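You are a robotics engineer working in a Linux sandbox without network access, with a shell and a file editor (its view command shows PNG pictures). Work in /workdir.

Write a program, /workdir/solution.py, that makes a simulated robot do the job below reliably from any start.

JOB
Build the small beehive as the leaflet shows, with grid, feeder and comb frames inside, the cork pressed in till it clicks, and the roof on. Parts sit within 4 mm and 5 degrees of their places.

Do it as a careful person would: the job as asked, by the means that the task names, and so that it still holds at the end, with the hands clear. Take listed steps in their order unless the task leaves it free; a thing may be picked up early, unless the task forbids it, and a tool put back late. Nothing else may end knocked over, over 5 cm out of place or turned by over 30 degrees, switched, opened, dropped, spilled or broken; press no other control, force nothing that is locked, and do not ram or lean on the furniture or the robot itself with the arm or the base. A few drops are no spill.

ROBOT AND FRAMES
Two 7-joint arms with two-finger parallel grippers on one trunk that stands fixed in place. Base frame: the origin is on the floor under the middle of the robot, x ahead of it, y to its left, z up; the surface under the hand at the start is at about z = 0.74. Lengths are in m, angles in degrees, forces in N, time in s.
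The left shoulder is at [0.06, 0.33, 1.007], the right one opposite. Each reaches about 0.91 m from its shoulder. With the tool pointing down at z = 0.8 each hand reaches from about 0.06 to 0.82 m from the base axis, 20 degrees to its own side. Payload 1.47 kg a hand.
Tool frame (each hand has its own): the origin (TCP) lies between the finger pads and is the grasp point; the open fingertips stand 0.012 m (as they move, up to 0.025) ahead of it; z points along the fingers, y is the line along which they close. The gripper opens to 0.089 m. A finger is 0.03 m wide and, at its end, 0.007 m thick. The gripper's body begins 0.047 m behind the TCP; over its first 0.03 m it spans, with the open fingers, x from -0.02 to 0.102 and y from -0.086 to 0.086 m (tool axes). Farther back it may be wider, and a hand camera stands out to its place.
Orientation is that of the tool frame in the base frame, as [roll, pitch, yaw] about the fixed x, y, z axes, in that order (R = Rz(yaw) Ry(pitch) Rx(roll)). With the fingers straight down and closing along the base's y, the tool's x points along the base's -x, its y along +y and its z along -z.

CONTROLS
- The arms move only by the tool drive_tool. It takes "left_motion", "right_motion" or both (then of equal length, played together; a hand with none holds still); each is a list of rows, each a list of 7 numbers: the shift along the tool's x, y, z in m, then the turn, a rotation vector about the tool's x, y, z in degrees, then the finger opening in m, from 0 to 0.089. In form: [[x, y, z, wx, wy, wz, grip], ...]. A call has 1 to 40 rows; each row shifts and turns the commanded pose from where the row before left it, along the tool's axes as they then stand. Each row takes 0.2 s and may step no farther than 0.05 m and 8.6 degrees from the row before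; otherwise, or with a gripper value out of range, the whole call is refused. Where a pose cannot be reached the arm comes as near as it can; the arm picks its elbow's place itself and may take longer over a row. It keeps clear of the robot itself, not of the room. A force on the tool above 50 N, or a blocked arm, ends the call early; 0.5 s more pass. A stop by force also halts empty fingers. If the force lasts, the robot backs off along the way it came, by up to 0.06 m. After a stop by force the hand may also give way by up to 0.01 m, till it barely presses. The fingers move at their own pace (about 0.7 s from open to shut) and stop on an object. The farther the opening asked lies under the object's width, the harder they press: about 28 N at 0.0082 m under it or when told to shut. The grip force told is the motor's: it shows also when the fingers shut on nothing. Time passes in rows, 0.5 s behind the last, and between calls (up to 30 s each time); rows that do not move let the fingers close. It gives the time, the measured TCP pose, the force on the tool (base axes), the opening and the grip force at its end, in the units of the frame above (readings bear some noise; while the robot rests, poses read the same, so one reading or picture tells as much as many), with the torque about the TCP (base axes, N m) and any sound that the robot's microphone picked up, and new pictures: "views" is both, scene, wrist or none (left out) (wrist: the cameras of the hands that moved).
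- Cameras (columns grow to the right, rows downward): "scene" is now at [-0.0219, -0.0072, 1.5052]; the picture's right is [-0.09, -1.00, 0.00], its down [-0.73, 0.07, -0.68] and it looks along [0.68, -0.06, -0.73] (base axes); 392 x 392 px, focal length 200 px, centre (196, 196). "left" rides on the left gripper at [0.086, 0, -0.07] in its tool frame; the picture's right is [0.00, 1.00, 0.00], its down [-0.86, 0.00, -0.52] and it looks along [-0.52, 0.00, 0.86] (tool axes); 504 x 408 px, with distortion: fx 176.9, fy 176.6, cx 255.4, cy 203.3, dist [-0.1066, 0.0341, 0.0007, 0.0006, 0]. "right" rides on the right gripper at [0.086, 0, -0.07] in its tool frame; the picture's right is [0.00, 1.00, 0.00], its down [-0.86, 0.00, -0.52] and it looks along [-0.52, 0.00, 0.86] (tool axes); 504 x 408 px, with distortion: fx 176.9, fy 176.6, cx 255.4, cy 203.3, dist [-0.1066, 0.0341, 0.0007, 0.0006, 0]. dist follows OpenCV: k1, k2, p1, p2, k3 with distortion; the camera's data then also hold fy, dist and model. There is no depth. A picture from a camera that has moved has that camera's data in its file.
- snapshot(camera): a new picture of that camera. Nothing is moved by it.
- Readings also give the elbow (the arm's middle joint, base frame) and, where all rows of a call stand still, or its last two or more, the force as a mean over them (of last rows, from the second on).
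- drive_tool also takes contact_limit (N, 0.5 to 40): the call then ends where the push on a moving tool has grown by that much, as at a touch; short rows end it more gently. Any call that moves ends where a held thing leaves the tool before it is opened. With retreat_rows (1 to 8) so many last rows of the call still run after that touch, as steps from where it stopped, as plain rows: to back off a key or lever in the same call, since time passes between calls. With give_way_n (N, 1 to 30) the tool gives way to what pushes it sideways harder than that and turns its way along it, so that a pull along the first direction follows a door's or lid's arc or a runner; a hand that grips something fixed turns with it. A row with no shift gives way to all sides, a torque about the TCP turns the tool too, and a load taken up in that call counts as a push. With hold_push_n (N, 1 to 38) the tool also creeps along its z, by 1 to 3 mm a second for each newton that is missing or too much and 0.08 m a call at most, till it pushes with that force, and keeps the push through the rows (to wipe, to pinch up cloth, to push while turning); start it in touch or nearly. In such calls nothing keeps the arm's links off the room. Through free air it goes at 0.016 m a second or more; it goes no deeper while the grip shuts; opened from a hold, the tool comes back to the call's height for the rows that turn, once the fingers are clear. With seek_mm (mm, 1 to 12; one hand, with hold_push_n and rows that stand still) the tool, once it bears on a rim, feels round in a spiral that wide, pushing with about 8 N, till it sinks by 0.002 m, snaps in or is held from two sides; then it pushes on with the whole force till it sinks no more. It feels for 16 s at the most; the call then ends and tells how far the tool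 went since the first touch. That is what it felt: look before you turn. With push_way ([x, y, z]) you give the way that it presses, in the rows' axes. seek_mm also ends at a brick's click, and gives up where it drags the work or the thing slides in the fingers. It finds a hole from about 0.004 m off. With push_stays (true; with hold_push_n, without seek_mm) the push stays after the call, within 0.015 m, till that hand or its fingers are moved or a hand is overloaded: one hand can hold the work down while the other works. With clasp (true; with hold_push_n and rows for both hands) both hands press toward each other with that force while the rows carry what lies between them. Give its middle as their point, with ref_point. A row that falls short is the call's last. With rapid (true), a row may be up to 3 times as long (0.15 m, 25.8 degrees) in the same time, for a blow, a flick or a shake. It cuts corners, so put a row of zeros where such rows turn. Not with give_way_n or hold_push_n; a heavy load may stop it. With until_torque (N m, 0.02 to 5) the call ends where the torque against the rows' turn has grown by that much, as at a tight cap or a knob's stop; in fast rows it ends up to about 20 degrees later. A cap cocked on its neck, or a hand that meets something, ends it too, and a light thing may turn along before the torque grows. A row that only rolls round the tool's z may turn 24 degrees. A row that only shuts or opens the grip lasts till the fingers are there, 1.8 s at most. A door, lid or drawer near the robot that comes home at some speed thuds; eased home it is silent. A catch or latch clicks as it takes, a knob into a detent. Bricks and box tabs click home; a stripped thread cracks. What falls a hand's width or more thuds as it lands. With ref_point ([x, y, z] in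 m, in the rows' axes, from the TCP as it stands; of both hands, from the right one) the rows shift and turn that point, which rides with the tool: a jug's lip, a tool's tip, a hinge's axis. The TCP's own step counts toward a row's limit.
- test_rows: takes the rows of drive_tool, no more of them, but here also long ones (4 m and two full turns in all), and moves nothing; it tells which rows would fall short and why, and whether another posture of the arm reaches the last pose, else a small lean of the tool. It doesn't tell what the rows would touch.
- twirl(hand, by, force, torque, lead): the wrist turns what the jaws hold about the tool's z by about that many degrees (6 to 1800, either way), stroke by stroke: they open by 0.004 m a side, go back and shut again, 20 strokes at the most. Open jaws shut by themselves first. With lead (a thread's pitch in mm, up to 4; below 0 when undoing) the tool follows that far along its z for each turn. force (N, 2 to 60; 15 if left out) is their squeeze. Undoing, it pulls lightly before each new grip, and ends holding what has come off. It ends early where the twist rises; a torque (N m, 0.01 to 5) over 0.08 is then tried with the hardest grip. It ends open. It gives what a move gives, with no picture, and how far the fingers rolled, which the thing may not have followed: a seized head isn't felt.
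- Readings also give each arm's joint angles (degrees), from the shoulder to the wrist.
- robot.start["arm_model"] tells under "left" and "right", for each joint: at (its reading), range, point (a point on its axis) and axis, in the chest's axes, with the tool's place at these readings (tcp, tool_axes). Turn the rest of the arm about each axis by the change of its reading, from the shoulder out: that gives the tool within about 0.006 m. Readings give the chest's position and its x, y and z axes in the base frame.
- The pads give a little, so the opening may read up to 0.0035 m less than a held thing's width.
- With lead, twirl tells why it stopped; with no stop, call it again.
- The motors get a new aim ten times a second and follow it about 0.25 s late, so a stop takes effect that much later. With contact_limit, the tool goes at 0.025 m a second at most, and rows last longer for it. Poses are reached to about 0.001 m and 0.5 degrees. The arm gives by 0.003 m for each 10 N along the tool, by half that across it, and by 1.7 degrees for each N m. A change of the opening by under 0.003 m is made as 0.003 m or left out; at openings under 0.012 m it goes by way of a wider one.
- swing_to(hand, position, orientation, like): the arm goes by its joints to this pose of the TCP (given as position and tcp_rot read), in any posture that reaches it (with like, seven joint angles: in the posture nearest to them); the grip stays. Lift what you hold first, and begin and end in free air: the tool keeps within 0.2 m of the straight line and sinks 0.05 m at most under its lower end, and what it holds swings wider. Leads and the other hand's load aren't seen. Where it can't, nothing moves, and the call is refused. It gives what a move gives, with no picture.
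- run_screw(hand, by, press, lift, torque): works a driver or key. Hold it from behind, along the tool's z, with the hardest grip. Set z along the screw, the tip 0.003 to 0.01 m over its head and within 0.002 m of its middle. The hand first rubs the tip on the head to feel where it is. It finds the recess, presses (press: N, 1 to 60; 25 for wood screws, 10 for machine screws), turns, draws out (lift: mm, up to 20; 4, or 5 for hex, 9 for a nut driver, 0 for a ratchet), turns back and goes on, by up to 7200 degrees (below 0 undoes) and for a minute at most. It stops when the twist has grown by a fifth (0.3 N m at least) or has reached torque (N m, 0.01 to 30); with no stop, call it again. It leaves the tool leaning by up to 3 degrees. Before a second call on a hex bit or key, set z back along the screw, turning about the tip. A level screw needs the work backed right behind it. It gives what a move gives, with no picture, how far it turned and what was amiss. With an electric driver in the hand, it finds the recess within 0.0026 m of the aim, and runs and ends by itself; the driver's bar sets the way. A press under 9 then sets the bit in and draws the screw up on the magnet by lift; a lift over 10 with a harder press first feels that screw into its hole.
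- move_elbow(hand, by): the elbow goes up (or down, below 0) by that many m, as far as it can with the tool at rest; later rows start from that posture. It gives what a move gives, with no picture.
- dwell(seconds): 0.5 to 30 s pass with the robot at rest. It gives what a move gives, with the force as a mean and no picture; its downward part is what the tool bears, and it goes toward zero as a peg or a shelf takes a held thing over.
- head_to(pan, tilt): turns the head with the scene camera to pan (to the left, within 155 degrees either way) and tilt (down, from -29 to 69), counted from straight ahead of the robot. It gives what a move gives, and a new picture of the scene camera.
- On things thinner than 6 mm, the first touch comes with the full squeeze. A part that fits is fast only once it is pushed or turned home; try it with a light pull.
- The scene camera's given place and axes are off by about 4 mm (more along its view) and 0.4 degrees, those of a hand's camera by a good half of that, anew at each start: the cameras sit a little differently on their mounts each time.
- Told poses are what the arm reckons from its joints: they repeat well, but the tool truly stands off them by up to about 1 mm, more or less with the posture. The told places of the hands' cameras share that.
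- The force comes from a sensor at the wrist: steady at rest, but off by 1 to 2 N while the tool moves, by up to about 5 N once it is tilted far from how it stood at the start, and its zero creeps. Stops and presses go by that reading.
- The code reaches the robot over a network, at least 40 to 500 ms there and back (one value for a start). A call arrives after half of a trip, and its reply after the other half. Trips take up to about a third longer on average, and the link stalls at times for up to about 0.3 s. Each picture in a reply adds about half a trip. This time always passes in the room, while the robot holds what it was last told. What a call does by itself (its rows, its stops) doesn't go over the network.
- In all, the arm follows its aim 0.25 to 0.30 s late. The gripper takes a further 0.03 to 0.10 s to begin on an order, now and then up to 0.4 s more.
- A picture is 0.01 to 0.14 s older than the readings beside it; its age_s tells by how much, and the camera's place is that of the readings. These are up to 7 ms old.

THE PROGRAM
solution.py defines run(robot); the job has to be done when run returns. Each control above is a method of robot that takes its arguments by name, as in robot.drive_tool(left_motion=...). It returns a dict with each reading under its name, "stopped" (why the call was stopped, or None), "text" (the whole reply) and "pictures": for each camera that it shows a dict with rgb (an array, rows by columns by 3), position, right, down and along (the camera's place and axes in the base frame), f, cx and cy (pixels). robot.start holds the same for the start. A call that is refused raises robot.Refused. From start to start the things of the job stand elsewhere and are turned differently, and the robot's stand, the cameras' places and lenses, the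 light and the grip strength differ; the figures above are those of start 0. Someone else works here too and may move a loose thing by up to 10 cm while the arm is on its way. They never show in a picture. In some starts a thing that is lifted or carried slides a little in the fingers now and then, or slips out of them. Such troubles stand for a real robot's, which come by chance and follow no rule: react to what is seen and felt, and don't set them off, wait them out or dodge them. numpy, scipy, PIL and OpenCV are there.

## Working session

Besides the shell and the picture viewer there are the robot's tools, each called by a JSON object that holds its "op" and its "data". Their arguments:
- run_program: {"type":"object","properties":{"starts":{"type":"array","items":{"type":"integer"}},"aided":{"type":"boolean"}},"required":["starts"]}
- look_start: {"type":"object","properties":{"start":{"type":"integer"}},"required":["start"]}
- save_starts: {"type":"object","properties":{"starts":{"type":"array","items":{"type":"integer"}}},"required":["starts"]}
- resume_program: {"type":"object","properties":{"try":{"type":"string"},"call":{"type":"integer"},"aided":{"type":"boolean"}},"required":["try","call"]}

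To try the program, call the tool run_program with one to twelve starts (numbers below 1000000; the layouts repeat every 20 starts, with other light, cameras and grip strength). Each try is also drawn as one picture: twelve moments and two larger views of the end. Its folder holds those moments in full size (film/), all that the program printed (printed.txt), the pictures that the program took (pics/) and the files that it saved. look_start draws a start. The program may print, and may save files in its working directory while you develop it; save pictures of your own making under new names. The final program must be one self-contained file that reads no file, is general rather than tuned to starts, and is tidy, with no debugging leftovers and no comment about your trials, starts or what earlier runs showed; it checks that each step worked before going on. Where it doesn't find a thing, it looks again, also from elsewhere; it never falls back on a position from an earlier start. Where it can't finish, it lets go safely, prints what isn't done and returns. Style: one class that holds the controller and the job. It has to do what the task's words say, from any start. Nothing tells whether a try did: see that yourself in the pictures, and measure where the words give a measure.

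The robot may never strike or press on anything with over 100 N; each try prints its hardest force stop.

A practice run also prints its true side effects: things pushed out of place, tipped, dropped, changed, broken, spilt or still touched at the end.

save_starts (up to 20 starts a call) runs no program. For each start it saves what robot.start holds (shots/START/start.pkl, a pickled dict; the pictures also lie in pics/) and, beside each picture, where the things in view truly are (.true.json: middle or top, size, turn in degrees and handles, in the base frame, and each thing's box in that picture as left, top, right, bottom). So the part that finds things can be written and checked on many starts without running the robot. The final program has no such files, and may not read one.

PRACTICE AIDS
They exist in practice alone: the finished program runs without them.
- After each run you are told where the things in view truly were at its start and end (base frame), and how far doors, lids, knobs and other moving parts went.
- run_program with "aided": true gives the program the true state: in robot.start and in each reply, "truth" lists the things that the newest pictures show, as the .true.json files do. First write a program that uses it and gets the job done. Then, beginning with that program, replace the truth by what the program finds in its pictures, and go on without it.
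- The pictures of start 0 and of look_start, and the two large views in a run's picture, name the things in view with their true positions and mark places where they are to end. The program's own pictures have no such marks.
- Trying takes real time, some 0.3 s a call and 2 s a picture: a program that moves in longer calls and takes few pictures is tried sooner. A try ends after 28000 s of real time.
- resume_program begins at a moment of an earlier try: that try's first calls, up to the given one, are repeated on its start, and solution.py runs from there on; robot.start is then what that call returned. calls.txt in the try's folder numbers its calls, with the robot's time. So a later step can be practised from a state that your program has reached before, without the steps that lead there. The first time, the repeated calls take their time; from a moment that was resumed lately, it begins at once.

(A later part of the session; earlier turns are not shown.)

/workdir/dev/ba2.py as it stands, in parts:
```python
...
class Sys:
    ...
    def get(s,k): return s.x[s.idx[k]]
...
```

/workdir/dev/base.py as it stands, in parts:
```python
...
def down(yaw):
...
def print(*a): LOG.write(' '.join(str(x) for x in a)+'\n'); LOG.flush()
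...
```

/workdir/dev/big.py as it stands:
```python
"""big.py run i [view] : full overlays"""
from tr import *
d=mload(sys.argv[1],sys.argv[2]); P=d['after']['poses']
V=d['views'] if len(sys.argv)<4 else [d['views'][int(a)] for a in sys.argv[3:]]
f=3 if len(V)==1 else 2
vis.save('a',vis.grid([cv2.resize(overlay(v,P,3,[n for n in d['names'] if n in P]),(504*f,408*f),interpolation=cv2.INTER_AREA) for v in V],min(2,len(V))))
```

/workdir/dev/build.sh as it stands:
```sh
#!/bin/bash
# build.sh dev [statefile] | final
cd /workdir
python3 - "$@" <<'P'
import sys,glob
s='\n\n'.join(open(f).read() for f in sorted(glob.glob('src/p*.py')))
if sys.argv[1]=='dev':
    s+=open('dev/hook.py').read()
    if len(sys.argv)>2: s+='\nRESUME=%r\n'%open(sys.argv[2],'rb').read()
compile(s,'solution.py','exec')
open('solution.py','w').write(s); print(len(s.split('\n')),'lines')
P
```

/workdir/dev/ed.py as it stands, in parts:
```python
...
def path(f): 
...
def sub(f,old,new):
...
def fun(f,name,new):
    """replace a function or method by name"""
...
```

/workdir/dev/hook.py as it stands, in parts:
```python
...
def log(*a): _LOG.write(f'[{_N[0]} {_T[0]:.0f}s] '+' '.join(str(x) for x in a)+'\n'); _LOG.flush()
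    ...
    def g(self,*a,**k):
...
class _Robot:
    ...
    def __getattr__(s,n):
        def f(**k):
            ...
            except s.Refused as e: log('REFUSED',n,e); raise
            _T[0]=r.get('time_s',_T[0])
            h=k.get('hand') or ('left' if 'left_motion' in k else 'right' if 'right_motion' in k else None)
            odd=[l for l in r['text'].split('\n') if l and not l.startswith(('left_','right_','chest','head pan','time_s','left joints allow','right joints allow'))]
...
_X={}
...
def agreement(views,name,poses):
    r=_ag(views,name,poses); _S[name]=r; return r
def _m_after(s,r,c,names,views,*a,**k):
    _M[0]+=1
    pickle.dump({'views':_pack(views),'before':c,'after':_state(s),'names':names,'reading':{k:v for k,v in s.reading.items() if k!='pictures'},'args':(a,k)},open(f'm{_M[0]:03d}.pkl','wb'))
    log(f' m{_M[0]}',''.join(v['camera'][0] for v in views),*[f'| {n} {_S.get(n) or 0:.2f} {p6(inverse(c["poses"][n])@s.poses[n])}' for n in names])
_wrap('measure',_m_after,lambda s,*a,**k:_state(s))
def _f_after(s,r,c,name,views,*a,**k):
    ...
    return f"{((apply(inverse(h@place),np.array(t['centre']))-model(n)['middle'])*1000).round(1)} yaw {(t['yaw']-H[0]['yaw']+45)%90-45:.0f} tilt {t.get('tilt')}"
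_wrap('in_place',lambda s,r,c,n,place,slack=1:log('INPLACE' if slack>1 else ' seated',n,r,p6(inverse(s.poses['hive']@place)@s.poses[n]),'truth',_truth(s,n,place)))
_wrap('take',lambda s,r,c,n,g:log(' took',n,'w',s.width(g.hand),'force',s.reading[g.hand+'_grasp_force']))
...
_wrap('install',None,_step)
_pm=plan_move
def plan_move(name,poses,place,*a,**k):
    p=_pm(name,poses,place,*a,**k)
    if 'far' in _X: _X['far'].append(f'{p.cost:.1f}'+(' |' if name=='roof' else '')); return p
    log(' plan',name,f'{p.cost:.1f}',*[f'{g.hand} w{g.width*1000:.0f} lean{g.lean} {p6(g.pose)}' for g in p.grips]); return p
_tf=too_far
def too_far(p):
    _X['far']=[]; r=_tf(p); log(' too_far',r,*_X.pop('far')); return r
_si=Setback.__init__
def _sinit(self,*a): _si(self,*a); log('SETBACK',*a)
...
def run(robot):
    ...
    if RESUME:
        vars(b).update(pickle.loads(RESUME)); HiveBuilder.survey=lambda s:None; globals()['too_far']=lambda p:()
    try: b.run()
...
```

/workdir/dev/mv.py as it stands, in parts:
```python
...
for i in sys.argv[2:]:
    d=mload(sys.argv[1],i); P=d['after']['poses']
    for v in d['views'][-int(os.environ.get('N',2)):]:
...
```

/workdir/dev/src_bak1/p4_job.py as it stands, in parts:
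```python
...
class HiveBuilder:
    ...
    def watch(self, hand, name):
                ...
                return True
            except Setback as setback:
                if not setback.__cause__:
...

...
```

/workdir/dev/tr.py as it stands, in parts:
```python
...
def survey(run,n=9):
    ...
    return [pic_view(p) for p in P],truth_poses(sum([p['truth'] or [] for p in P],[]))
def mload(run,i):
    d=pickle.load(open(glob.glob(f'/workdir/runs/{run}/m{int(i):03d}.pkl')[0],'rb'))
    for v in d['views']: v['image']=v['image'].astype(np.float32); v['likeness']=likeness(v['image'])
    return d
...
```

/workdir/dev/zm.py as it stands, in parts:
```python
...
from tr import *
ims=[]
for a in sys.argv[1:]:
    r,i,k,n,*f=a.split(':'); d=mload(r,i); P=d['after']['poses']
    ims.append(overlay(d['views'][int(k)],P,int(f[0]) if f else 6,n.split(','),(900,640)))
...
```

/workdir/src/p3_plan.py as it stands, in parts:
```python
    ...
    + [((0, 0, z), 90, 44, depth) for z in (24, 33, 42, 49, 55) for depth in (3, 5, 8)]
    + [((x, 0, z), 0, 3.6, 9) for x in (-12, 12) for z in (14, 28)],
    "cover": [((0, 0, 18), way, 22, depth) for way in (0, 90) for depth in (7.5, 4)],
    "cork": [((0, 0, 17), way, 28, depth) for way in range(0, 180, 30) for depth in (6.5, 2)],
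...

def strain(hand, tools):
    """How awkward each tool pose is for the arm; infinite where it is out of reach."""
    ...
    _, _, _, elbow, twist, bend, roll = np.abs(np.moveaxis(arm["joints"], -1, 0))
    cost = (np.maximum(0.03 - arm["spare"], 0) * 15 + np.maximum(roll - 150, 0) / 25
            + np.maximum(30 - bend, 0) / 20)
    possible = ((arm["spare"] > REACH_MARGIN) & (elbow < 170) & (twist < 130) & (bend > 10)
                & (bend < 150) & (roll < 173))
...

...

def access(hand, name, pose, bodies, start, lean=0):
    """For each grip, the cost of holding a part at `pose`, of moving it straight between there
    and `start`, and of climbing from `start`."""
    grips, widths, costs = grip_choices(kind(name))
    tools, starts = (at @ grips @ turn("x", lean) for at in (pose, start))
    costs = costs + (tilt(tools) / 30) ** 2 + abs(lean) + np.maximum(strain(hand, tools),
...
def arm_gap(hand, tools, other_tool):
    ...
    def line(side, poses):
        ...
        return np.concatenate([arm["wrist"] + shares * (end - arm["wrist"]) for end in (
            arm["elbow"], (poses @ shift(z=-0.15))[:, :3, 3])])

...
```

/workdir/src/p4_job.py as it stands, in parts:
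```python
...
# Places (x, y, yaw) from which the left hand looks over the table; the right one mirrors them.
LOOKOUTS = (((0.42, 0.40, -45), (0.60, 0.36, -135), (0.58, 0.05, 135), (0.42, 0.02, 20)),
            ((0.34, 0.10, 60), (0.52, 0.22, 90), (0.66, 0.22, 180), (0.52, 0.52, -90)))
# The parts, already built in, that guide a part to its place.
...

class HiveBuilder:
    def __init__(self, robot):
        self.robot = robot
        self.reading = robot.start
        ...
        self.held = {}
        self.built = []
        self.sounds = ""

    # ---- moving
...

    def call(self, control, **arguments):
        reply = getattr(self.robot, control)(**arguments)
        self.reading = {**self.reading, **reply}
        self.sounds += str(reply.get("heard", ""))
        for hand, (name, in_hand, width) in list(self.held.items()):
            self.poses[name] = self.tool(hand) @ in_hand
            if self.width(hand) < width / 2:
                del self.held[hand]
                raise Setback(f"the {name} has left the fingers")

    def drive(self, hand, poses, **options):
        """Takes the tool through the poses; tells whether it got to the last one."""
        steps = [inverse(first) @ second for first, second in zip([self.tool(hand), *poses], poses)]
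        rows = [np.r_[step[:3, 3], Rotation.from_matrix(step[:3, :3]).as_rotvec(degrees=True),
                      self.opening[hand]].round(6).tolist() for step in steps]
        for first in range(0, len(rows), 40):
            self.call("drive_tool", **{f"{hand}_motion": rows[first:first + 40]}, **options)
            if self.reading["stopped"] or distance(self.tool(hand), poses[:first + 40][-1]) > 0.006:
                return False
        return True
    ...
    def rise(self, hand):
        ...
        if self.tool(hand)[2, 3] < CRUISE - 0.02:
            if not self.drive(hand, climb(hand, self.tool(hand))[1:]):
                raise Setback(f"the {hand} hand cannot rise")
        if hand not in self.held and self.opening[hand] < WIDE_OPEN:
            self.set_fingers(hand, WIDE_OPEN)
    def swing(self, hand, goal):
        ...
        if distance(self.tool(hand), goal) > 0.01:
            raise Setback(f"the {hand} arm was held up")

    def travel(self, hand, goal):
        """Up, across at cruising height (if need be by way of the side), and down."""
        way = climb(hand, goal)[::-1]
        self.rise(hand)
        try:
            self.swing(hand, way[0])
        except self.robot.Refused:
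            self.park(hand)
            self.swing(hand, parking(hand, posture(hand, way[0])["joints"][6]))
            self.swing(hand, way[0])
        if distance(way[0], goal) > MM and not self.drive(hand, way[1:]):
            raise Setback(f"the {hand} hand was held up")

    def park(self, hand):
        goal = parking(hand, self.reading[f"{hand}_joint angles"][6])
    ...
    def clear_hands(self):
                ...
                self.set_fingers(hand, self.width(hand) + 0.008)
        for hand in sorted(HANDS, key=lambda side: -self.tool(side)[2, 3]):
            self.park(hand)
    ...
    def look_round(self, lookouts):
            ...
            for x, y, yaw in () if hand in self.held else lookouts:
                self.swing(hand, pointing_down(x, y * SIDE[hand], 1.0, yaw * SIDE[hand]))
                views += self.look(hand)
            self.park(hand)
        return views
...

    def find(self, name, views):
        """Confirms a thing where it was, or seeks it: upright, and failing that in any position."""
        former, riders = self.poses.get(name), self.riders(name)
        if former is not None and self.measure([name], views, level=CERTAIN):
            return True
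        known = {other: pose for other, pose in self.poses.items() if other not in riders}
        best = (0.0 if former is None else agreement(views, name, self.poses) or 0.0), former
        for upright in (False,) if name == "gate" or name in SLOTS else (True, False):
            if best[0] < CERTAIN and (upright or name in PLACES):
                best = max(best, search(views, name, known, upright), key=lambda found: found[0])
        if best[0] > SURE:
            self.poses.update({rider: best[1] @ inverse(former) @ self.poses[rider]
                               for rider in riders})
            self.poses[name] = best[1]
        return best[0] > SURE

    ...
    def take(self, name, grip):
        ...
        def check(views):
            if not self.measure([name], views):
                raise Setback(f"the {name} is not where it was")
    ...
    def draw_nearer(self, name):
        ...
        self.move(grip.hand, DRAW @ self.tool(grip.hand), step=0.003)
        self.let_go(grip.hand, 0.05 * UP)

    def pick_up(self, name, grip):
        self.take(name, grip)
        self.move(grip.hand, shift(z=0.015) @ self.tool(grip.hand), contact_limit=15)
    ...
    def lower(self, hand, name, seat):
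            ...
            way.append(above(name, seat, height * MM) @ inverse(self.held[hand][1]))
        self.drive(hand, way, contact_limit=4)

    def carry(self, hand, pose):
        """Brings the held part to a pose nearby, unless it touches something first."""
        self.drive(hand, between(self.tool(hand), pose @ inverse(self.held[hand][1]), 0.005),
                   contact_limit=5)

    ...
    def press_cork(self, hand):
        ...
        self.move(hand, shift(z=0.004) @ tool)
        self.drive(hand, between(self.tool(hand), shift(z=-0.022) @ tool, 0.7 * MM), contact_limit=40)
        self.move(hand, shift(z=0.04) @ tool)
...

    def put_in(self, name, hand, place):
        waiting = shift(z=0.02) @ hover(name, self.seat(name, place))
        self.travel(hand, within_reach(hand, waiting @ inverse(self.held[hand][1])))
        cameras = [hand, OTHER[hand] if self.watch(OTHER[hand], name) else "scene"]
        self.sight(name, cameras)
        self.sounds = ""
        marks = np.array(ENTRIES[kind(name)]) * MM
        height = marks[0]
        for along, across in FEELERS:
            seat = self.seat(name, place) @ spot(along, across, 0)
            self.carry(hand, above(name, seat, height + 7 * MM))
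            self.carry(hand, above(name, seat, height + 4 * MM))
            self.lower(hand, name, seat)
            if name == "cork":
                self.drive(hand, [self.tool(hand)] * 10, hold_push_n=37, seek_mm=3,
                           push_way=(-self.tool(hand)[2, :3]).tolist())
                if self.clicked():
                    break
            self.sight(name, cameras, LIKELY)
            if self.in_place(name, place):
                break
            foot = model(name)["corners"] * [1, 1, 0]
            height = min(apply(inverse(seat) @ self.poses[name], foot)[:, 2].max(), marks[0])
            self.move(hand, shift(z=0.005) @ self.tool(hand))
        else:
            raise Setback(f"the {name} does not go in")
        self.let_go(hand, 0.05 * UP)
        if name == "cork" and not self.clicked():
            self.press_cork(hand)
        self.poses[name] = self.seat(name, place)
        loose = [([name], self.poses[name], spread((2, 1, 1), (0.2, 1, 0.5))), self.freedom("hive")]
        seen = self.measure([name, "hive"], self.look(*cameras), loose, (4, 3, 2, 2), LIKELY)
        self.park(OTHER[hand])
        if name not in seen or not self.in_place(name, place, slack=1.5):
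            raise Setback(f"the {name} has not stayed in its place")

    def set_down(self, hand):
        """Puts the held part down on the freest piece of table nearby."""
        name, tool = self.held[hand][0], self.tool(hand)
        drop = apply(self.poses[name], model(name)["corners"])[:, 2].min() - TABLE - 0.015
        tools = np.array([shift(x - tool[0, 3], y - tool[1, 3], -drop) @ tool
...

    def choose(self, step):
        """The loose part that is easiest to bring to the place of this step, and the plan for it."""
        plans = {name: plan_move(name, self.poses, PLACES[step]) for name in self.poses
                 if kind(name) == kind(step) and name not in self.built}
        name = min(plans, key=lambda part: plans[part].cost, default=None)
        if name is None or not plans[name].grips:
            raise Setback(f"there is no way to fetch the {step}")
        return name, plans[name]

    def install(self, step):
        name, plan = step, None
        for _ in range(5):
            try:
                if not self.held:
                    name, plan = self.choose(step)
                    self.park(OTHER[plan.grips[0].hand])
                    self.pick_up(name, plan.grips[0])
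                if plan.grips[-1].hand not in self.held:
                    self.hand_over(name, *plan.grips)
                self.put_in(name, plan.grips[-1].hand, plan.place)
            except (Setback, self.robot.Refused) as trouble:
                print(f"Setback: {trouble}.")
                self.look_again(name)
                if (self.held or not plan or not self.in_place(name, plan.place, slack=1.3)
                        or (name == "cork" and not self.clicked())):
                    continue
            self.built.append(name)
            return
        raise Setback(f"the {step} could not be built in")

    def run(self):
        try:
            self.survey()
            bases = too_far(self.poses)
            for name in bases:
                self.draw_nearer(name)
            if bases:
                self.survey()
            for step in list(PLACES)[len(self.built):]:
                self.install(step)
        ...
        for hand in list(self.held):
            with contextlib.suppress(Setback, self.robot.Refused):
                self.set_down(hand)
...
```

```bash
cd /workdir/dev
cat > e8.py <<'E'
from ed import *
# ---- planning
sub(3,"np.maximum(0.03 - arm[\"spare\"], 0) * 15 + np.maximum(roll - 150, 0) / 25","(np.maximum(0.05 - arm[\"spare\"], 0) / 0.04) ** 2 + np.maximum(roll - 150, 0) / 25")
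sub(3,'def strain(hand, tools):','def strain(hand, tools, margin=REACH_MARGIN):')
sub(3,'(arm["spare"] > REACH_MARGIN) & (elbow','(arm["spare"] > margin) & (elbow')
sub(3,'[((0, 0, 18), way, 22, depth) for way in (0, 90) for depth in (7.5, 4)]','[((0, 0, 16), way, 22, depth) for way in (0, 90) for depth in (7.5, 4)]')
sub(3,'((x, 0, z), 0, 3.6, 9)','((x, 0, z), 0, 3, 9)')
sub(3,'''def access(hand, name, pose, bodies, start, lean=0):''','''def access(hand, name, choices, bodies, pose, start, lean=0):''')
sub(3,'''    grips, widths, costs = grip_choices(kind(name))
    tools, starts''','''    grips, widths, costs = choices
    tools, starts''')
fun(3,'plan_move','''
def plan_move(name, poses, place, held=None):
    """The easiest way to bring a part to `place` on the hive, from where it lies or from the grip
    `held`: one grip, or two with a hand-over between them, which another may have to follow."""
    bodies = opaque({other: pose for other, pose in poses.items() if other != name})
    choices = grip_choices(kind(name))
    if held:
        choices = [np.concatenate([column, [own]])
                   for column, own in zip(choices, (held.pose, held.width, 0))]
    grips, widths, weakness = choices
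    fresh = np.where(np.arange(len(grips)) < len(grips) - bool(held), 0, np.inf)
    leans, picks, puts = (0, 3, -3), {}, {}
    places = [place @ turn("z", twin) for twin in TWINS.get(kind(name), [0])]
    for hand in HANDS:
        if held:
            picks[hand] = np.where((fresh > 0) & (hand == held.hand), 0, np.inf)[None]
        else:
            picks[hand] = np.array([access(hand, name, choices, bodies, poses[name],
                                           shift(z=0.015) @ poses[name], lean) for lean in leans])
        puts[hand] = np.array([access(hand, name, choices, bodies, poses["hive"] @ twin,
                                      poses["hive"] @ hover(name, twin)) for twin in places])

    def plan(cost, *legs):
        lean = leans[picks[legs[0][0]][:, legs[0][1]].argmin()]
        return Plan(cost, [Grip(hand, grips[index], widths[index], 0 if leg else lean)
                           for leg, (hand, index) in enumerate(legs)],
                    places[puts[legs[-1][0]][:, legs[-1][1]].argmin()])

    best = Plan(np.inf, [], place)
    for hand in HANDS:
        costs = picks[hand].min(0) + puts[hand].min(0)
        if costs.min() < best.cost:
            best = plan(costs.min(), (hand, costs.argmin()))
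    apart = np.degrees(np.arccos(np.clip(grips[:, :3, 2] @ grips[:, :3, 2].T, -1, 1)))
    for and_back, hand in itertools.product((False, True), HANDS):
        onward = 12 + weakness + puts[hand].min() if and_back else 5 + puts[OTHER[hand]].min(0)
        costs = picks[hand].min(0)[:, None] + onward + fresh
        costs[(apart < 30) | (apart > 150)] = np.inf
        for first, second in zip(*np.unravel_index(np.argsort(costs, None)[:3000], costs.shape)):
            if costs[first, second] >= best.cost:
                break
            room = gap(grips[first], hand_boxes(widths[first] + 0.012),
                       grips[second], hand_boxes(widths[second] + 0.012))[0]
            if room > 3 * MM:
                best = plan(costs[first, second], (hand, first), (OTHER[hand], second))
    return best
''')
fun(3,'too_far','')
sub(3,'(poses @ shift(z=-0.15))[:, :3, 3]','(poses @ shift(z=-0.08))[:, :3, 3]')
# ---- job
sub(4,'''LOOKOUTS = (((0.42, 0.40, -45), (0.60, 0.36, -135), (0.58, 0.05, 135), (0.42, 0.02, 20)),
            ((0.34, 0.10, 60), (0.52, 0.22, 90), (0.66, 0.22, 180), (0.52, 0.52, -90)))''','''LOOKOUTS = (((0.42, 0.40, -45), (0.60, 0.36, -135), (0.58, 0.05, 135), (0.42, 0.02, 20),
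             (0.42, 0.02, -70)),
            ((0.34, 0.10, 60), (0.52, 0.22, 90), (0.66, 0.22, 180), (0.52, 0.52, -90),
             (0.52, 0.52, 0)))''')
sub(4,'''

class HiveBuilder:''','''

class Blocked(Setback):
    """An arm has not got to where it was sent."""


class HiveBuilder:''')
sub(4,'''        self.built = []
''','''        self.built = []
        self.drawn = set()
''')
fun(4,'call','''
    def call(self, control, **arguments):
        try:
            reply = getattr(self.robot, control)(**arguments)
        except self.robot.Refused as refusal:
            raise Blocked(f"{control} was refused: {refusal}") from refusal
        self.reading = {**self.reading, **reply}
        self.sounds += str(reply.get("heard", ""))
        for hand, (name, in_hand, width) in list(self.held.items()):
            self.locate(name, self.tool(hand) @ in_hand)
            if self.width(hand) < width / 2:
                del self.held[hand]
                raise Setback(f"the {name} has left the fingers")

    def rows(self, hand, poses):
        steps = [inverse(first) @ second for first, second in zip([self.tool(hand), *poses], poses)]
        return [np.r_[step[:3, 3], Rotation.from_matrix(step[:3, :3]).as_rotvec(degrees=True),
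                      self.opening[hand]].round(6).tolist() for step in steps]
''')
fun(4,'drive','''
    def drive(self, hand, poses, step=0.045, **options):
        """Takes the tool through the poses; tells whether it got to the last one."""
        way = [pose for start, end in zip([self.tool(hand), *poses], poses)
               for pose in between(start, end, step)]
        for first in range(0, len(way), 40):
            leg = way[first:first + 40]
            self.call("drive_tool", **{f"{hand}_motion": self.rows(hand, leg)}, **options)
            if self.reading["stopped"] or distance(self.tool(hand), leg[-1]) > 0.006:
                return False
        return True
''')
fun(4,'move','''
    def move(self, hand, *poses, step=0.02, **options):
        if not self.drive(hand, poses, step, **options):
            raise Blocked(f"the {hand} hand was held up")
''')
sub(4,'''            if not self.drive(hand, climb(hand, self.tool(hand))[1:]):
                raise Setback(f"the {hand} hand cannot rise")
''','''            self.move(hand, *climb(hand, self.tool(hand))[1:], step=0.045)
''')
sub(4,'raise Setback(f"the {hand} arm was held up")','raise Blocked(f"the {hand} arm was held up")')
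fun(4,'travel','''
    def travel(self, hand, goal):
        """Up, across at cruising height (if need be by way of the side), and down."""
        way = climb(hand, goal)[::-1]
        self.rise(hand)
        try:
            self.swing(hand, way[0])
        except Blocked:
            self.withdraw(hand)
            self.swing(hand, parking(hand, posture(hand, way[0])["joints"][6]))
            self.swing(hand, way[0])
        if distance(way[0], goal) > MM:
            self.move(hand, *way[1:], step=0.045)
''')
fun(4,'park','''
    def withdraw(self, hand):
        goal = parking(hand, self.reading[f"{hand}_joint angles"][6])
        self.rise(hand)
        if distance(self.tool(hand), goal) > 0.02:
            self.swing(hand, goal)

    def park(self, hand):
        """Takes a hand out to its side; if the other arm is in its way, that one goes first."""
        try:
            self.withdraw(hand)
        except Blocked:
            with contextlib.suppress(Blocked):
                self.withdraw(OTHER[hand])
            self.drive(hand, [self.tool(hand) @ shift(z=-0.03)], 0.01)
            self.withdraw(hand)
''')
sub(4,'''        for hand in sorted(HANDS, key=lambda side: -self.tool(side)[2, 3]):''','''        for hand in sorted(HANDS, key=lambda side: (side in self.held, -self.tool(side)[2, 3])):''')
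sub(4,'''                self.swing(hand, pointing_down(x, y * SIDE[hand], 1.0, yaw * SIDE[hand]))
                views += self.look(hand)
''','''                with contextlib.suppress(Blocked):
                    self.swing(hand, pointing_down(x, y * SIDE[hand], 1.0, yaw * SIDE[hand]))
                    views += self.look(hand)
''')
fun(4,'watch','''
    def watch(self, hand, name, way):
        """Brings a free hand's camera to bear on the part in the other hand, leaving that hand
        its way.  Gives the camera that watches."""
        other = OTHER[hand]
        for goal in viewpoints(hand, name, self.poses, self.tool(other), self.width(other))[:20:5]:
            with contextlib.suppress(Blocked):
                self.travel(hand, goal)
                self.call("test_rows", **{f"{other}_motion": self.rows(other, way)})
                if "other arm" not in self.reading["text"]:
                    return hand
        self.park(hand)
        return "scene"
''')
fun(4,'freedom','''
    def locate(self, name, pose):
        """Notes a thing's new pose; what stands in it has moved along."""
        self.poses.update({rider: pose @ inverse(self.poses[name]) @ self.poses[rider]
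                           for rider in self.riders(name)})
        self.poses[name] = pose

    def freedom(self, name):
        """The things that move as one with this one, and how far off they may be."""
        pose = self.poses[name]
        for hand, (part, _, width) in self.held.items():
            if part == name:
                twist = 2 * (name in ("cover", "gate"))
                return [name], pads(self.tool(hand), width), spread((1.5, 0, 5), (twist / 4, 4, twist))
        if pose[2, 2] > 0.99999:
            return [name, *self.riders(name)], pose, spread((4, 4, 0), (0, 0, 2.5))
        return [name], shift(*middle(name, pose)), spread(4, 5)
''')
fun(4,'measure','''
    def measure(self, levels, views, **loose):
        """Refines the poses of things, and tells whether the views bear each out to its level."""
        groups = [loose.get(name) or self.freedom(name) for name in levels]
        slack = [([number], None, spread(1.5, 0.2) if number else spread(0.6, 0.15))
                 for number in range(len(views))]
        play = [([name], self.poses[name], spread((0.7, 0.3, 0), (0.1, 0, 0.1)))
                for name in ("yellow wall", "blue wall", "cover") if name in groups[0][0][1:]]
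        poses = self.poses
        for group in groups:
            views, poses, _ = fit_edges(views, poses, [group, *slack * (group is groups[0])],
                                        (2 * WIDE_SPAN, WIDE_SPAN, 2))
        views, poses, _ = fit_edges(views, poses, groups + slack + play, (3, 2, 1.5))
        if any((agreement(views, name, poses) or 0) < level for name, level in levels.items()):
            return False
        self.poses = poses
        for hand, (name, _, width) in self.held.items():
            self.held[hand] = name, inverse(self.tool(hand)) @ poses[name], width
        return True
''')
fun(4,'find','''
    def find(self, name, views):
        """Confirms a thing where it was, or seeks it: upright, and failing that in any position."""
        former, riders = self.poses.get(name), self.riders(name)
        if former is not None and self.measure({name: CERTAIN}, views):
            return True
        known = {other: pose for other, pose in self.poses.items() if other not in riders}
        best = (0.0 if former is None else agreement(views, name, self.poses) or 0.0), former
        for upright in (False,) if name == "gate" or name in SLOTS else (True, False):
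            if best[0] < CERTAIN and (upright or name in PLACES):
                best = max(best, search(views, name, known, upright), key=lambda found: found[0])
        if best[0] > SURE:
            self.locate(name, best[1])
        return best[0] > SURE
''')
sub(4,'if not self.measure([name], views):','if not self.measure({name: SURE}, views):')
sub(4,'''        self.let_go(grip.hand, 0.05 * UP)

    def pick_up(self, name, grip):
''','''        self.drawn.add(name)
        self.let_go(grip.hand, 0.05 * UP)

    def pick_up(self, name, grip):
        self.park(OTHER[grip.hand])
''')
fun(4,'sight','''
    def sight(self, name, cameras, level):
        """Measures the hive and the held part."""
        if not self.measure({"hive": SURE, name: level}, self.look(*cameras)):
            raise Setback(f"the {name} or the hive is not where it should be")
''')
sub(4,'''        self.drive(hand, between(self.tool(hand), pose @ inverse(self.held[hand][1]), 0.005),
                   contact_limit=5)''','''        self.drive(hand, [pose @ inverse(self.held[hand][1])], 0.005, contact_limit=5)''')
sub(4,'self.drive(hand, between(self.tool(hand), shift(z=-0.022) @ tool, 0.7 * MM), contact_limit=40)','self.drive(hand, [shift(z=-0.022) @ tool], 0.7 * MM, contact_limit=40)')
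sub(4,'self.drive(hand, way, contact_limit=4)','self.drive(hand, way, contact_limit=6 if "wall" in name else 4)')
fun(4,'put_in','''
    def put_in(self, name, hand, place):
        def ends():
            seat = self.seat(name, place)
            return np.array([seat, hover(name, seat)]) @ inverse(self.held[hand][1])

        self.travel(hand, within_reach(hand, shift(z=0.02) @ ends()[1]))
        cameras = [hand, self.watch(OTHER[hand], name, climb(hand, ends()[0]))]
        self.sight(name, cameras, SURE)
        self.sounds = ""
        height = entry = ENTRIES[kind(name)][0] * MM
        for along, across in FEELERS:
            if strain(hand, ends(), margin=2 * MM).max() == np.inf:
                raise Setback(f"the {name} has shifted too far in the fingers")
            seat = self.seat(name, place) @ spot(along, across, 0)
            self.carry(hand, above(name, seat, height + 7 * MM))
            self.carry(hand, above(name, seat, height + 4 * MM))
            self.lower(hand, name, seat)
            if name == "cork":
                self.drive(hand, [self.tool(hand)] * 10, hold_push_n=37, seek_mm=3,
                           push_way=(-self.tool(hand)[2, :3]).tolist())
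                if self.clicked():
                    break
            felt_home = self.in_place(name, place)
            self.sight(name, cameras, LIKELY)
            if self.in_place(name, place, slack=2 if felt_home else 1):
                break
            foot = model(name)["corners"] * [1, 1, 0]
            height = min(apply(inverse(seat) @ self.poses[name], foot)[:, 2].max(), entry)
            self.move(hand, shift(z=0.005) @ self.tool(hand))
        else:
            raise Setback(f"the {name} does not go in")
        self.let_go(hand, 0.05 * UP)
        if name == "cork" and not self.clicked():
            self.press_cork(hand)
        seat = self.poses[name] = self.seat(name, place)
        seen = self.measure({"hive": SURE, name: LIKELY}, self.look(*cameras),
                            **{name: ([name], seat, spread(1, (0.2, 0.7, 0.5)))})
        self.park(OTHER[hand])
        if not seen or not self.in_place(name, place, slack=1.5):
            raise Setback(f"the {name} has not stayed in its place")
''')
fun(4,'choose','''
    def choose(self, step):
        """The loose part that is easiest to bring to the place of this step, the grip to pick it
        up with, and which of hive floor and rack have to be drawn nearer first."""
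        names = [name for name in self.poses if kind(name) == kind(step) and name not in self.built]
        least, best = np.inf, None
        for bases in ((), ("hive",), ("rack",), ("rack", "hive")):
            if least < 6 * len(bases) or self.drawn.intersection(bases):
                continue
            moved = {name: DRAW @ self.poses[name] for base in bases
                     for name in (base, *self.riders(base))}
            for name in names:
                plan = plan_move(name, {**self.poses, **moved}, PLACES[step])
                if plan.cost + 6 * len(bases) < least:
                    least, best = plan.cost + 6 * len(bases), (name, plan.grips[0], bases)
        if best is None:
            raise Setback(f"there is no way to fetch the {step}")
        return best

    def deliver(self, name, place):
        """Hands the held part over as often as it takes, and puts it in."""
        for _ in range(4):
            (hand, (_, in_hand, width)), = self.held.items()
            plan = plan_move(name, self.poses, place, Grip(hand, inverse(in_hand), width, 0))
            if len(plan.grips) == 1:
                return self.put_in(name, hand, plan.place)
            if plan.grips:
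                self.hand_over(name, *plan.grips)
        self.set_down(*self.held)
        raise Setback(f"there is no way to bring the {name} to its place")
''')
fun(4,'install','''
    def install(self, step):
        name, place = step, PLACES[step]
        for _ in range(6):
            try:
                while not self.held:
                    name, grip, bases = self.choose(step)
                    for base in bases:
                        self.draw_nearer(base)
                    self.look_again(name) if bases else self.pick_up(name, grip)
                self.deliver(name, place)
            except Setback as trouble:
                print(f"Setback: {trouble}.")
                self.look_again(name)
                if self.held or (name == "cork" and not self.clicked()) or not any(
                        self.in_place(name, place @ turn("z", twin), slack=1.3)
                        for twin in TWINS.get(kind(name), [0])):
                    continue
            self.built.append(name)
            return
        raise Setback(f"the {step} could not be built in")
''')
sub(4,'''            bases = too_far(self.poses)
            for name in bases:
                self.draw_nearer(name)
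            if bases:
                self.survey()
''','')
p=path(4); s=open(p).read().replace('except (Setback, self.robot.Refused) as','except Setback as').replace('suppress(Setback, self.robot.Refused)','suppress(Setback)'); open(p,'w').write(s)
# ---- hook
H='hook.py'; s=open(H).read()
s=s[:s.index('_tf=too_far')]+s[s.index('_si=Setback'):]
s=s.replace("; globals()['too_far']=lambda p:()","").replace("""    if 'far' in _X: _X['far'].append(f'{p.cost:.1f}'+(' |' if name=='roof' else '')); return p\n""","")
s=s.replace("log('INPLACE' if slack>1 else ' seated',n,r,","log('INPLACE' if 1<slack<2 else ' seated' if _X.get('last')=='snapshot' else ' felt',n,r,")
s=s.replace("            _T[0]=r.get('time_s',_T[0])\n","            _T[0]=r.get('time_s',_T[0]); _X['last']=n\n            if n=='test_rows': log('   test',r['text'][:200].replace('\\n',' / ')); return r\n")
s=s.replace("""def _m_after(s,r,c,names,views,*a,**k):
    _M[0]+=1
""","""def _m_after(s,r,c,names,views,*a,**k):
    names=list(names)[::-1]
    if len(views)>3: return
    _M[0]+=1
""").replace("pickle.dump({'views':_pack(views),'before':c,'after':_state(s),'names':names,","pickle.dump({'views':_pack(views),'posed':_S['views'],'fitted':_S['poses'],'before':c,'after':_state(s),'names':names,")
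s=s.replace("_S[name]=r; return r","_S[name]=r; _S['views']=[v['pose'] for v in views]; _S['poses']=poses; return r")
s=s.replace("@s.poses[n])}' for n in names])","@_S[\"poses\"][n])}' for n in names],'' if r else 'FAIL')")
open(H,'w').write(s)
sub('tr.py',"def mload(run,i):\n    d=pickle.load(open(glob.glob(f'/workdir/runs/{run}/m{int(i):03d}.pkl')[0],'rb'))\n","def mload(run,i,fit=False):\n    d=pickle.load(open(glob.glob(f'/workdir/runs/{run}/m{int(i):03d}.pkl')[0],'rb'))\n    if fit and 'posed' in d:\n        d['after']['poses']=d['fitted']\n        for v,p in zip(d['views'],d['posed']): v['pose']=p\n")
sub('mv.py','mload(sys.argv[1],i)','mload(sys.argv[1],i,True)'); sub('zm.py','mload(r,i)','mload(r,i,True)'); sub('big.py','mload(sys.argv[1],sys.argv[2])','mload(sys.argv[1],sys.argv[2],True)')
E
PYTHONPATH=. python3 e8.py && cat t7.py t4.py | cut -c1-220
```

```text
from t4 import *
G,W,C=grip_choices('gate')
for s in (8,11,12,0,7):
    T=world(s)
    for k in PLACES:
        if k=='gate': break
        T[k]=T['hive']@PLACES[k]
    T.pop('gate',None); P=T['hive']@PLACES['gate']; Hh=hover('gate',P)
    print(s,'gate at',p6(P)[:2],'leaflet',p6(T['leaflet'])[:2])
    for h in HANDS:
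        for i,g in enumerate(G):
            hb=hand_boxes(W[i]+.006)
            if tilt(P@g)>62: continue
            c=clearance(P@g,hb,opaque({k:v for k,v in T.items() if k!='leaflet'}))[0]
            if c<0 : continue
            l=clearance(np.array([P@g,Hh@g]),hb,opaque({'leaflet':T['leaflet']}))
            sp=posture(h,np.array([P@g,above('gate',P,.044)@g,Hh@g]))
            if sp['spare'][0]>0.0 and l[0]>0: print('  ',h,f'w{W[i]*1000:.0f}',p6(g)[:3],'axis',g[:3,2].round(2),'cam',g[1,0].round(1),'room',round(c*1000,1),'leaf',(l*1000).round(),'spare',(sp['spare']*1000).round(),'J7
from tr import *
GATES={4:([799.7,185.1,755.2],[-85.2,-89.3,-115.4]),9:([691.8,347.4,754.2],[-79.3,-84.6,-109.1]),11:([729.6,61.5,752.7],[103.5,-12.2,-92.5]),19:([640.4,221.4,744.5],[66.5,-3,-9.7])}
def world(s):
    th=sum([json.load(open(f'/workdir/shots/{s}/pics/000_{c}.true.json'))['things'] for c in('scene','right','left')],[])
    T=truth_poses(th); T['rack']=T['grid']@inverse(spot(-74,-66,15)); T['rack'][2,3]=TABLE
    T.update({k:T['rack']@spot(*v,15) for k,v in SLOTS.items()})
    if 'leaflet' not in T: T['leaflet']=shift(*T['hive'][:3,3])@shift(0.2)@turn('z',-90)@shift(0,-.018-.076)@turn('x',-30)
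    if s in GATES: T['gate']=nudge([*np.array(GATES[s][0])*MM,*np.radians(GATES[s][1])])@shift(*-model('gate')['middle'])
    return T
if __name__=='__main__':
  for s in map(int,sys.argv[1:]):
    T=world(s); t0=time.time(); line=f'{s}: '; left=list(PLACES)
    if s==2: T.update({k:shift(-0.035)@T[k] for k in ['hive','rack','gate',*SLOTS]})
    for slot,place in PLACES.items():
        c=[n for n in left if kind(n)==kind(slot) and n in T]
        if not c: continue
        pl={n:plan_move(n,T,place) for n in c}; n=min(pl,key=lambda n:pl[n].cost); p=pl[n]; left.remove(n)
        line+=f'{n[:2]}{n[-1]} {p.cost:.1f} '+'>'.join(f'{g.hand[0]}{tilt(at@g.pose):.0f}'+(f'w{g.width*1000:.0f}' if n=='gate' else '')+('L' if g.lean else '') for g,at in zip(p.grips,(T[n],T['hive']@p.place)))+'|'
        T[n]=T['hive']@p.place
    print(line,round(time.time()-t0),flush=True)
```

```bash
cd /workdir/dev && export OMP_NUM_THREADS=1 OPENBLAS_NUM_THREADS=1; sed -i '/if s==2: T.update/d' t4.py; (python3 t4.py 1 2 4 > /tmp/o1 2>&1 & python3 t4.py 8 11 9 >/tmp/o2 2>&1; wait; cat /tmp/o1 /tmp/o2); python3 - <<'E'
from tr import *
for r,i in (('012_start1',4),('012_start1',31),('012_start1',55),('012_start8',9),('012_start8',78)):
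    d=mload(r,i); b=builder(d); (h,(n,ih,w)),=b.held.items(); t=time.time()
    p=plan_move(n,b.poses,PLACES[n],Grip(h,inverse(ih),w,0)); print(n,h,round(p.cost,1),[g.hand for g in p.grips],round(time.time()-t,1),len(viewpoints(OTHER[h],n,b.poses,b.tool(h),w)),b.measure({'hive':SURE,n:SURE},d['views']))
d=mload('012_start8',1); b=builder(d); b.look_round=lambda l:d['views']; b.drawn=set(); t=time.time(); b.survey(); print(round(time.time()-t),{n:round(agreement(d['views'],n,b.poses),2) for n in b.poses})
t=time.time(); b.look_again('gate'); print(round(time.time()-t),b.choose('yellow wall')[::2])
E
cd .. && dev/build.sh dev
```

```text
1: yel 0.0 l0|bll 1.4 l15|wh1 0.0 r0|wh2 0.0 l0|grd 0.1 l8|fer 0.3 r8|fr1 0.4 r0|fr2 0.5 l0|fr3 0.5 l0|cor 0.2 r0|cok 0.6 l7|rof 0.0 r0| 8
2: yel 1.9 l23|bll inf |wh1 2.8 r23|wh2 1.2 l15|grd 7.5 l30>r8|fer 1.4 r0|fr2 0.9 r8|fr1 1.2 r15|fr3 1.5 l15|gae 6.3 l2w44>r15w18|cor 1.4 r8|cok 0.6 r8|rof 2.1 r15| 7
4: yel 0.5 l8|bll inf |wh1 0.7 r15|wh2 0.0 l0|grd 0.5 l8|fer 0.3 r8|fr2 0.4 r0|fr1 0.5 l0|fr3 0.5 l0|gae 7.6 l40w3>r8w18|cor 0.1 r0|cok inf |rof 0.0 r0| 7
8: yel 1.3 r15|bll 0.8 l15|wh1 0.0 r0|wh2 1.8 r15|grd 0.4 r8|fer 0.3 r8|fr1 0.4 r0|fr2 0.5 r0|fr3 0.5 r0|gae inf |cor 0.0 r0|cok 0.5 r0|rof inf | 8
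11: yel 7.1 l30>r15|bll 0.2 l8|wh1 0.1 r8|wh2 4.3 l30|grd 0.4 l8|fer 0.3 r8|fr1 0.4 r0|fr2 0.5 r0|fr3 0.6 r8|gae inf |cor 0.1 r0|cok 0.7 l8|rof 0.2 r0| 8
9: yel 0.0 l0|bll 0.1 l0|wh1 0.1 l8|wh2 0.0 l0|grd 0.0 l0|fer 0.3 l8|fr1 0.4 l0|fr2 0.5 r0|fr3 0.5 l0|gae 6.7 l33w3>r8w18|cor 0.3 r0|cok inf |rof 3.6 r8L| 8
yellow wall left 0.0 ['left'] 0.2 64 True
white wall 1 right 0.0 ['right'] 0.1 42 True
feeder right 0.2 ['right'] 0.1 18 True
blue wall left 1.0 ['left'] 0.1 41 True
feeder right 0.2 ['right'] 0.1 60 True
17 {'hive': np.float64(0.9), 'rack': np.float64(0.78), 'yellow wall': np.float64(0.89), 'blue wall': np.float64(0.8), 'white wall 1': np.float64(0.97), 'white wall 2': np.float64(0.9), 'grid': np.float64(0.84), 'frame 1': np.float64(0.75), 'frame 2': np.float64(0.69), 'frame 3': np.float64(0.69), 'leaflet': np.float64(0.83), 'roof': np.float64(0.89), 'cover': np.float64(0.9), 'feeder': np.float64(0.89), 'cork': np.float64(0.91), 'gate': np.float64(0.88)}
7 ('yellow wall', ())
1519 lines
```

{"op": "run_program", "data": {"starts": [1,2,4,8], "aided": true}}

```text
start 1: the program ran to its end; ended at 888 s after 434 calls; force stops 0; side effects: none; picture: runs/014_start1/film.png
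truly, at the start (base frame, m): hive floor middle [0.528, -0.107, 0.807], turned -106.0 degrees; yellow hive wall middle [0.568, 0.174, 0.8], turned -91.0 degrees; blue hive wall middle [0.631, 0.172, 0.8], turned -91.0 degrees; white hive wall middle [0.501, 0.289, 0.8], turned -91.0 degrees; white hive wall middle [0.498, 0.141, 0.8], turned -91.0 degrees; red queen grid middle [0.436, 0.291, 0.799], turned -91.0 degrees; comb frame middle [0.432, 0.143, 0.796], turned -91.0 degrees; comb frame middle [0.37, 0.292, 0.796], turned -91.0 degrees; comb frame middle [0.366, 0.144, 0.796], turned -91.0 degrees; green entrance gate middle [0.425, 0.415, 0.754], turned -149.0 degrees; bee feeder middle [0.336, -0.045, 0.782], turned 177.0 degrees; inner cover middle [0.416, -0.376, 0.753], turned -89.0 degrees; hive roof middle [0.649, -0.445, 0.775], turned -179.0 degrees; cork middle [0.308, -0.226, 0.752], turned -160.0 degrees; panel board middle [0.5, 0.215, 0.771], turned -91.0 degrees
truly, at the end (base frame, m): hive floor middle [0.528, -0.108, 0.807], turned -106.0 degrees; yellow hive wall middle [0.482, -0.095, 0.8], turned -106.0 degrees; white hive wall middle [0.57, -0.014, 0.8], turned 164.0 degrees; white hive wall middle [0.515, -0.21, 0.8], turned -16.0 degrees; green entrance gate middle [0.477, -0.052, 0.788], turned -106.0 degrees; hive roof middle [0.543, -0.11, 0.87], turned -106.0 degrees
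The hive is built.

start 2: the program ran to its end; ended at 142 s after 56 calls; force stops 0; side effects: none; picture: runs/014_start2/film.png
truly, at the start (base frame, m): hive floor middle [0.715, -0.077, 0.807], turned -94.0 degrees; yellow hive wall middle [0.725, 0.187, 0.8], turned -94.0 degrees; blue hive wall middle [0.788, 0.183, 0.8], turned -94.0 degrees; white hive wall middle [0.664, 0.306, 0.8], turned -94.0 degrees; white hive wall middle [0.654, 0.158, 0.8], turned -94.0 degrees; red queen grid middle [0.598, 0.311, 0.799], turned -94.0 degrees; comb frame middle [0.588, 0.163, 0.796], turned -94.0 degrees; comb frame middle [0.532, 0.315, 0.796], turned -94.0 degrees; comb frame middle [0.522, 0.168, 0.796], turned -94.0 degrees; green entrance gate middle [0.47, 0.222, 0.745], turned -4.0 degrees; bee feeder middle [0.528, -0.117, 0.782], turned 140.0 degrees; inner cover middle [0.508, -0.421, 0.753], turned -91.0 degrees; hive roof middle [0.701, -0.409, 0.775], turned -102.0 degrees; cork middle [0.469, -0.261, 0.752], turned 20.0 degrees
truly, at the end (base frame, m): hive floor middle [0.715, -0.077, 0.807], turned -94.0 degrees; yellow hive wall middle [0.725, 0.187, 0.8], turned -94.0 degrees; blue hive wall middle [0.788, 0.183, 0.8], turned -94.0 degrees; white hive wall middle [0.664, 0.306, 0.8], turned -94.0 degrees; white hive wall middle [0.654, 0.158, 0.8], turned -94.0 degrees; red queen grid middle [0.598, 0.311, 0.799], turned -94.0 degrees; comb frame middle [0.588, 0.163, 0.796], turned -94.0 degrees; comb frame middle [0.532, 0.315, 0.796], turned -94.0 degrees; comb frame middle [0.522, 0.168, 0.796], turned -94.0 degrees; green entrance gate middle [0.47, 0.222, 0.745], turned -4.0 degrees; bee feeder middle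 [0.528, -0.117, 0.782], turned 140.0 degrees; inner cover middle [0.508, -0.421, 0.753], turned -91.0 degrees; hive roof middle [0.701, -0.409, 0.775], turned -102.0 degrees; cork middle [0.469, -0.261, 0.752], turned 20.0 degrees
Stopped: the hive floor, the rack or the leaflet is not to be seen. Not done: yellow wall, blue wall, white wall 1, white wall 2, grid, feeder, frame 1, frame 2, frame 3, gate, cover, cork, roof.

start 4: the program ran to its end; ended at 1016 s after 449 calls; force stops 0; side effects: hive frame0 on the floor; picture: runs/014_start4/film.png
truly, at the start (base frame, m): hive floor middle [0.586, -0.088, 0.807], turned -4.0 degrees; yellow hive wall middle [0.682, 0.172, 0.8], turned -88.0 degrees; blue hive wall middle [0.745, 0.175, 0.8], turned -88.0 degrees; white hive wall middle [0.609, 0.284, 0.8], turned -88.0 degrees; white hive wall middle [0.614, 0.136, 0.8], turned -88.0 degrees; red queen grid middle [0.543, 0.281, 0.799], turned -88.0 degrees; comb frame middle [0.548, 0.134, 0.796], turned -88.0 degrees; comb frame middle [0.477, 0.279, 0.796], turned -88.0 degrees; comb frame middle [0.482, 0.131, 0.796], turned -88.0 degrees; bee feeder middle [0.394, -0.187, 0.782], turned 161.0 degrees; inner cover middle [0.446, -0.393, 0.753], turned -86.0 degrees; hive roof middle [0.698, -0.439, 0.775], turned 175.0 degrees; cork middle [0.74, -0.17, 0.752], turned 167.0 degrees; panel board middle [0.612, 0.21, 0.771], turned -88.0 degrees
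truly, at the end (base frame, m): hive floor middle [0.587, -0.088, 0.807], turned -5.0 degrees; yellow hive wall middle [0.584, -0.136, 0.8], turned -5.0 degrees; blue hive wall middle [0.594, -0.014, 0.8], turned -5.0 degrees; white hive wall middle [0.487, -0.066, 0.8], turned 85.0 degrees; white hive wall middle [0.69, -0.082, 0.8], turned -95.0 degrees; red queen grid middle [0.623, -0.076, 0.799], turned -94.0 degrees; comb frame middle [0.193, 0.587, 0.006], turned -18.0 degrees; comb frame middle [0.477, 0.279, 0.796], turned -88.0 degrees; comb frame middle [0.594, -0.075, 0.804], turned 85.0 degrees; green entrance gate middle [0.798, 0.188, 0.754], turned 146.0 degrees; bee feeder middle [0.658, -0.078, 0.797], turned -5.0 degrees; inner cover middle [0.446, -0.393, 0.753], turned -86.0 degrees; hive roof middle [0.698, -0.439, 0.775], turned 175.0 degrees; cork middle [0.74, -0.17, 0.752], turned 167.0 degrees
Setback: the frame 1 or the hive is not where it should be.
Setback: the frame 1 or the hive is not where it should be.
Setback: the frame 1 or the hive is not where it should be.
Setback: the frame 1 or the hive is not where it should be.
Setback: the frame 1 or the hive is not where it should be.
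Setback: the frame 1 or the hive is not where it should be.
Stopped: the frame 2 could not be built in. Not done: frame 2, frame 3, gate, cover, cork, roof.

start 8: the program ran to its end; ended at 770 s after 337 calls; force stops 0; side effects: none; picture: runs/014_start8/film.png
truly, at the start (base frame, m): hive floor middle [0.642, -0.154, 0.807], turned 104.0 degrees; yellow hive wall middle [0.627, 0.14, 0.8], turned -86.0 degrees; blue hive wall middle [0.691, 0.144, 0.8], turned -86.0 degrees; white hive wall middle [0.55, 0.249, 0.8], turned -86.0 degrees; white hive wall middle [0.561, 0.101, 0.8], turned -86.0 degrees; red queen grid middle [0.485, 0.244, 0.799], turned -86.0 degrees; comb frame middle [0.495, 0.097, 0.796], turned -86.0 degrees; comb frame middle [0.419, 0.24, 0.796], turned -86.0 degrees; comb frame middle [0.429, 0.092, 0.796], turned -86.0 degrees; green entrance gate middle [0.653, 0.401, 0.745], turned -66.0 degrees; bee feeder middle [0.453, -0.052, 0.782], turned -120.0 degrees; inner cover middle [0.47, -0.436, 0.753], turned 93.0 degrees; hive roof middle [0.698, -0.433, 0.775], turned -172.0 degrees; cork middle [0.413, -0.169, 0.752], turned -138.0 degrees; panel board middle [0.556, 0.175, 0.771], turned -86.0 degrees
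truly, at the end (base frame, m): hive floor middle [0.642, -0.154, 0.807], turned 104.0 degrees; yellow hive wall middle [0.689, -0.141, 0.8], turned 104.0 degrees; blue hive wall middle [0.569, -0.172, 0.8], turned 104.0 degrees; white hive wall middle [0.652, -0.257, 0.8], turned -166.0 degrees; white hive wall middle [0.603, -0.059, 0.8], turned -166.0 degrees; red queen grid middle [0.619, -0.124, 0.799], turned -166.0 degrees; comb frame middle [0.627, -0.153, 0.804], turned -165.0 degrees; comb frame middle [0.597, 0.109, 0.773], turned -115.0 degrees; comb frame middle [0.635, -0.188, 0.804], turned -165.0 degrees; green entrance gate middle [0.653, 0.401, 0.745], turned -66.0 degrees; bee feeder middle [0.612, -0.091, 0.797], turned 104.0 degrees; inner cover middle [0.47, -0.436, 0.753], turned 93.0 degrees; hive roof middle [0.698, -0.433, 0.775], turned -172.0 degrees; cork middle [0.413, -0.169, 0.752], turned -138.0 degrees
Setback: the frame 3 has left the fingers.
Stopped: the hive or the frame 3 is not to be seen. Not done: frame 3, gate, cover, cork, roof.
```

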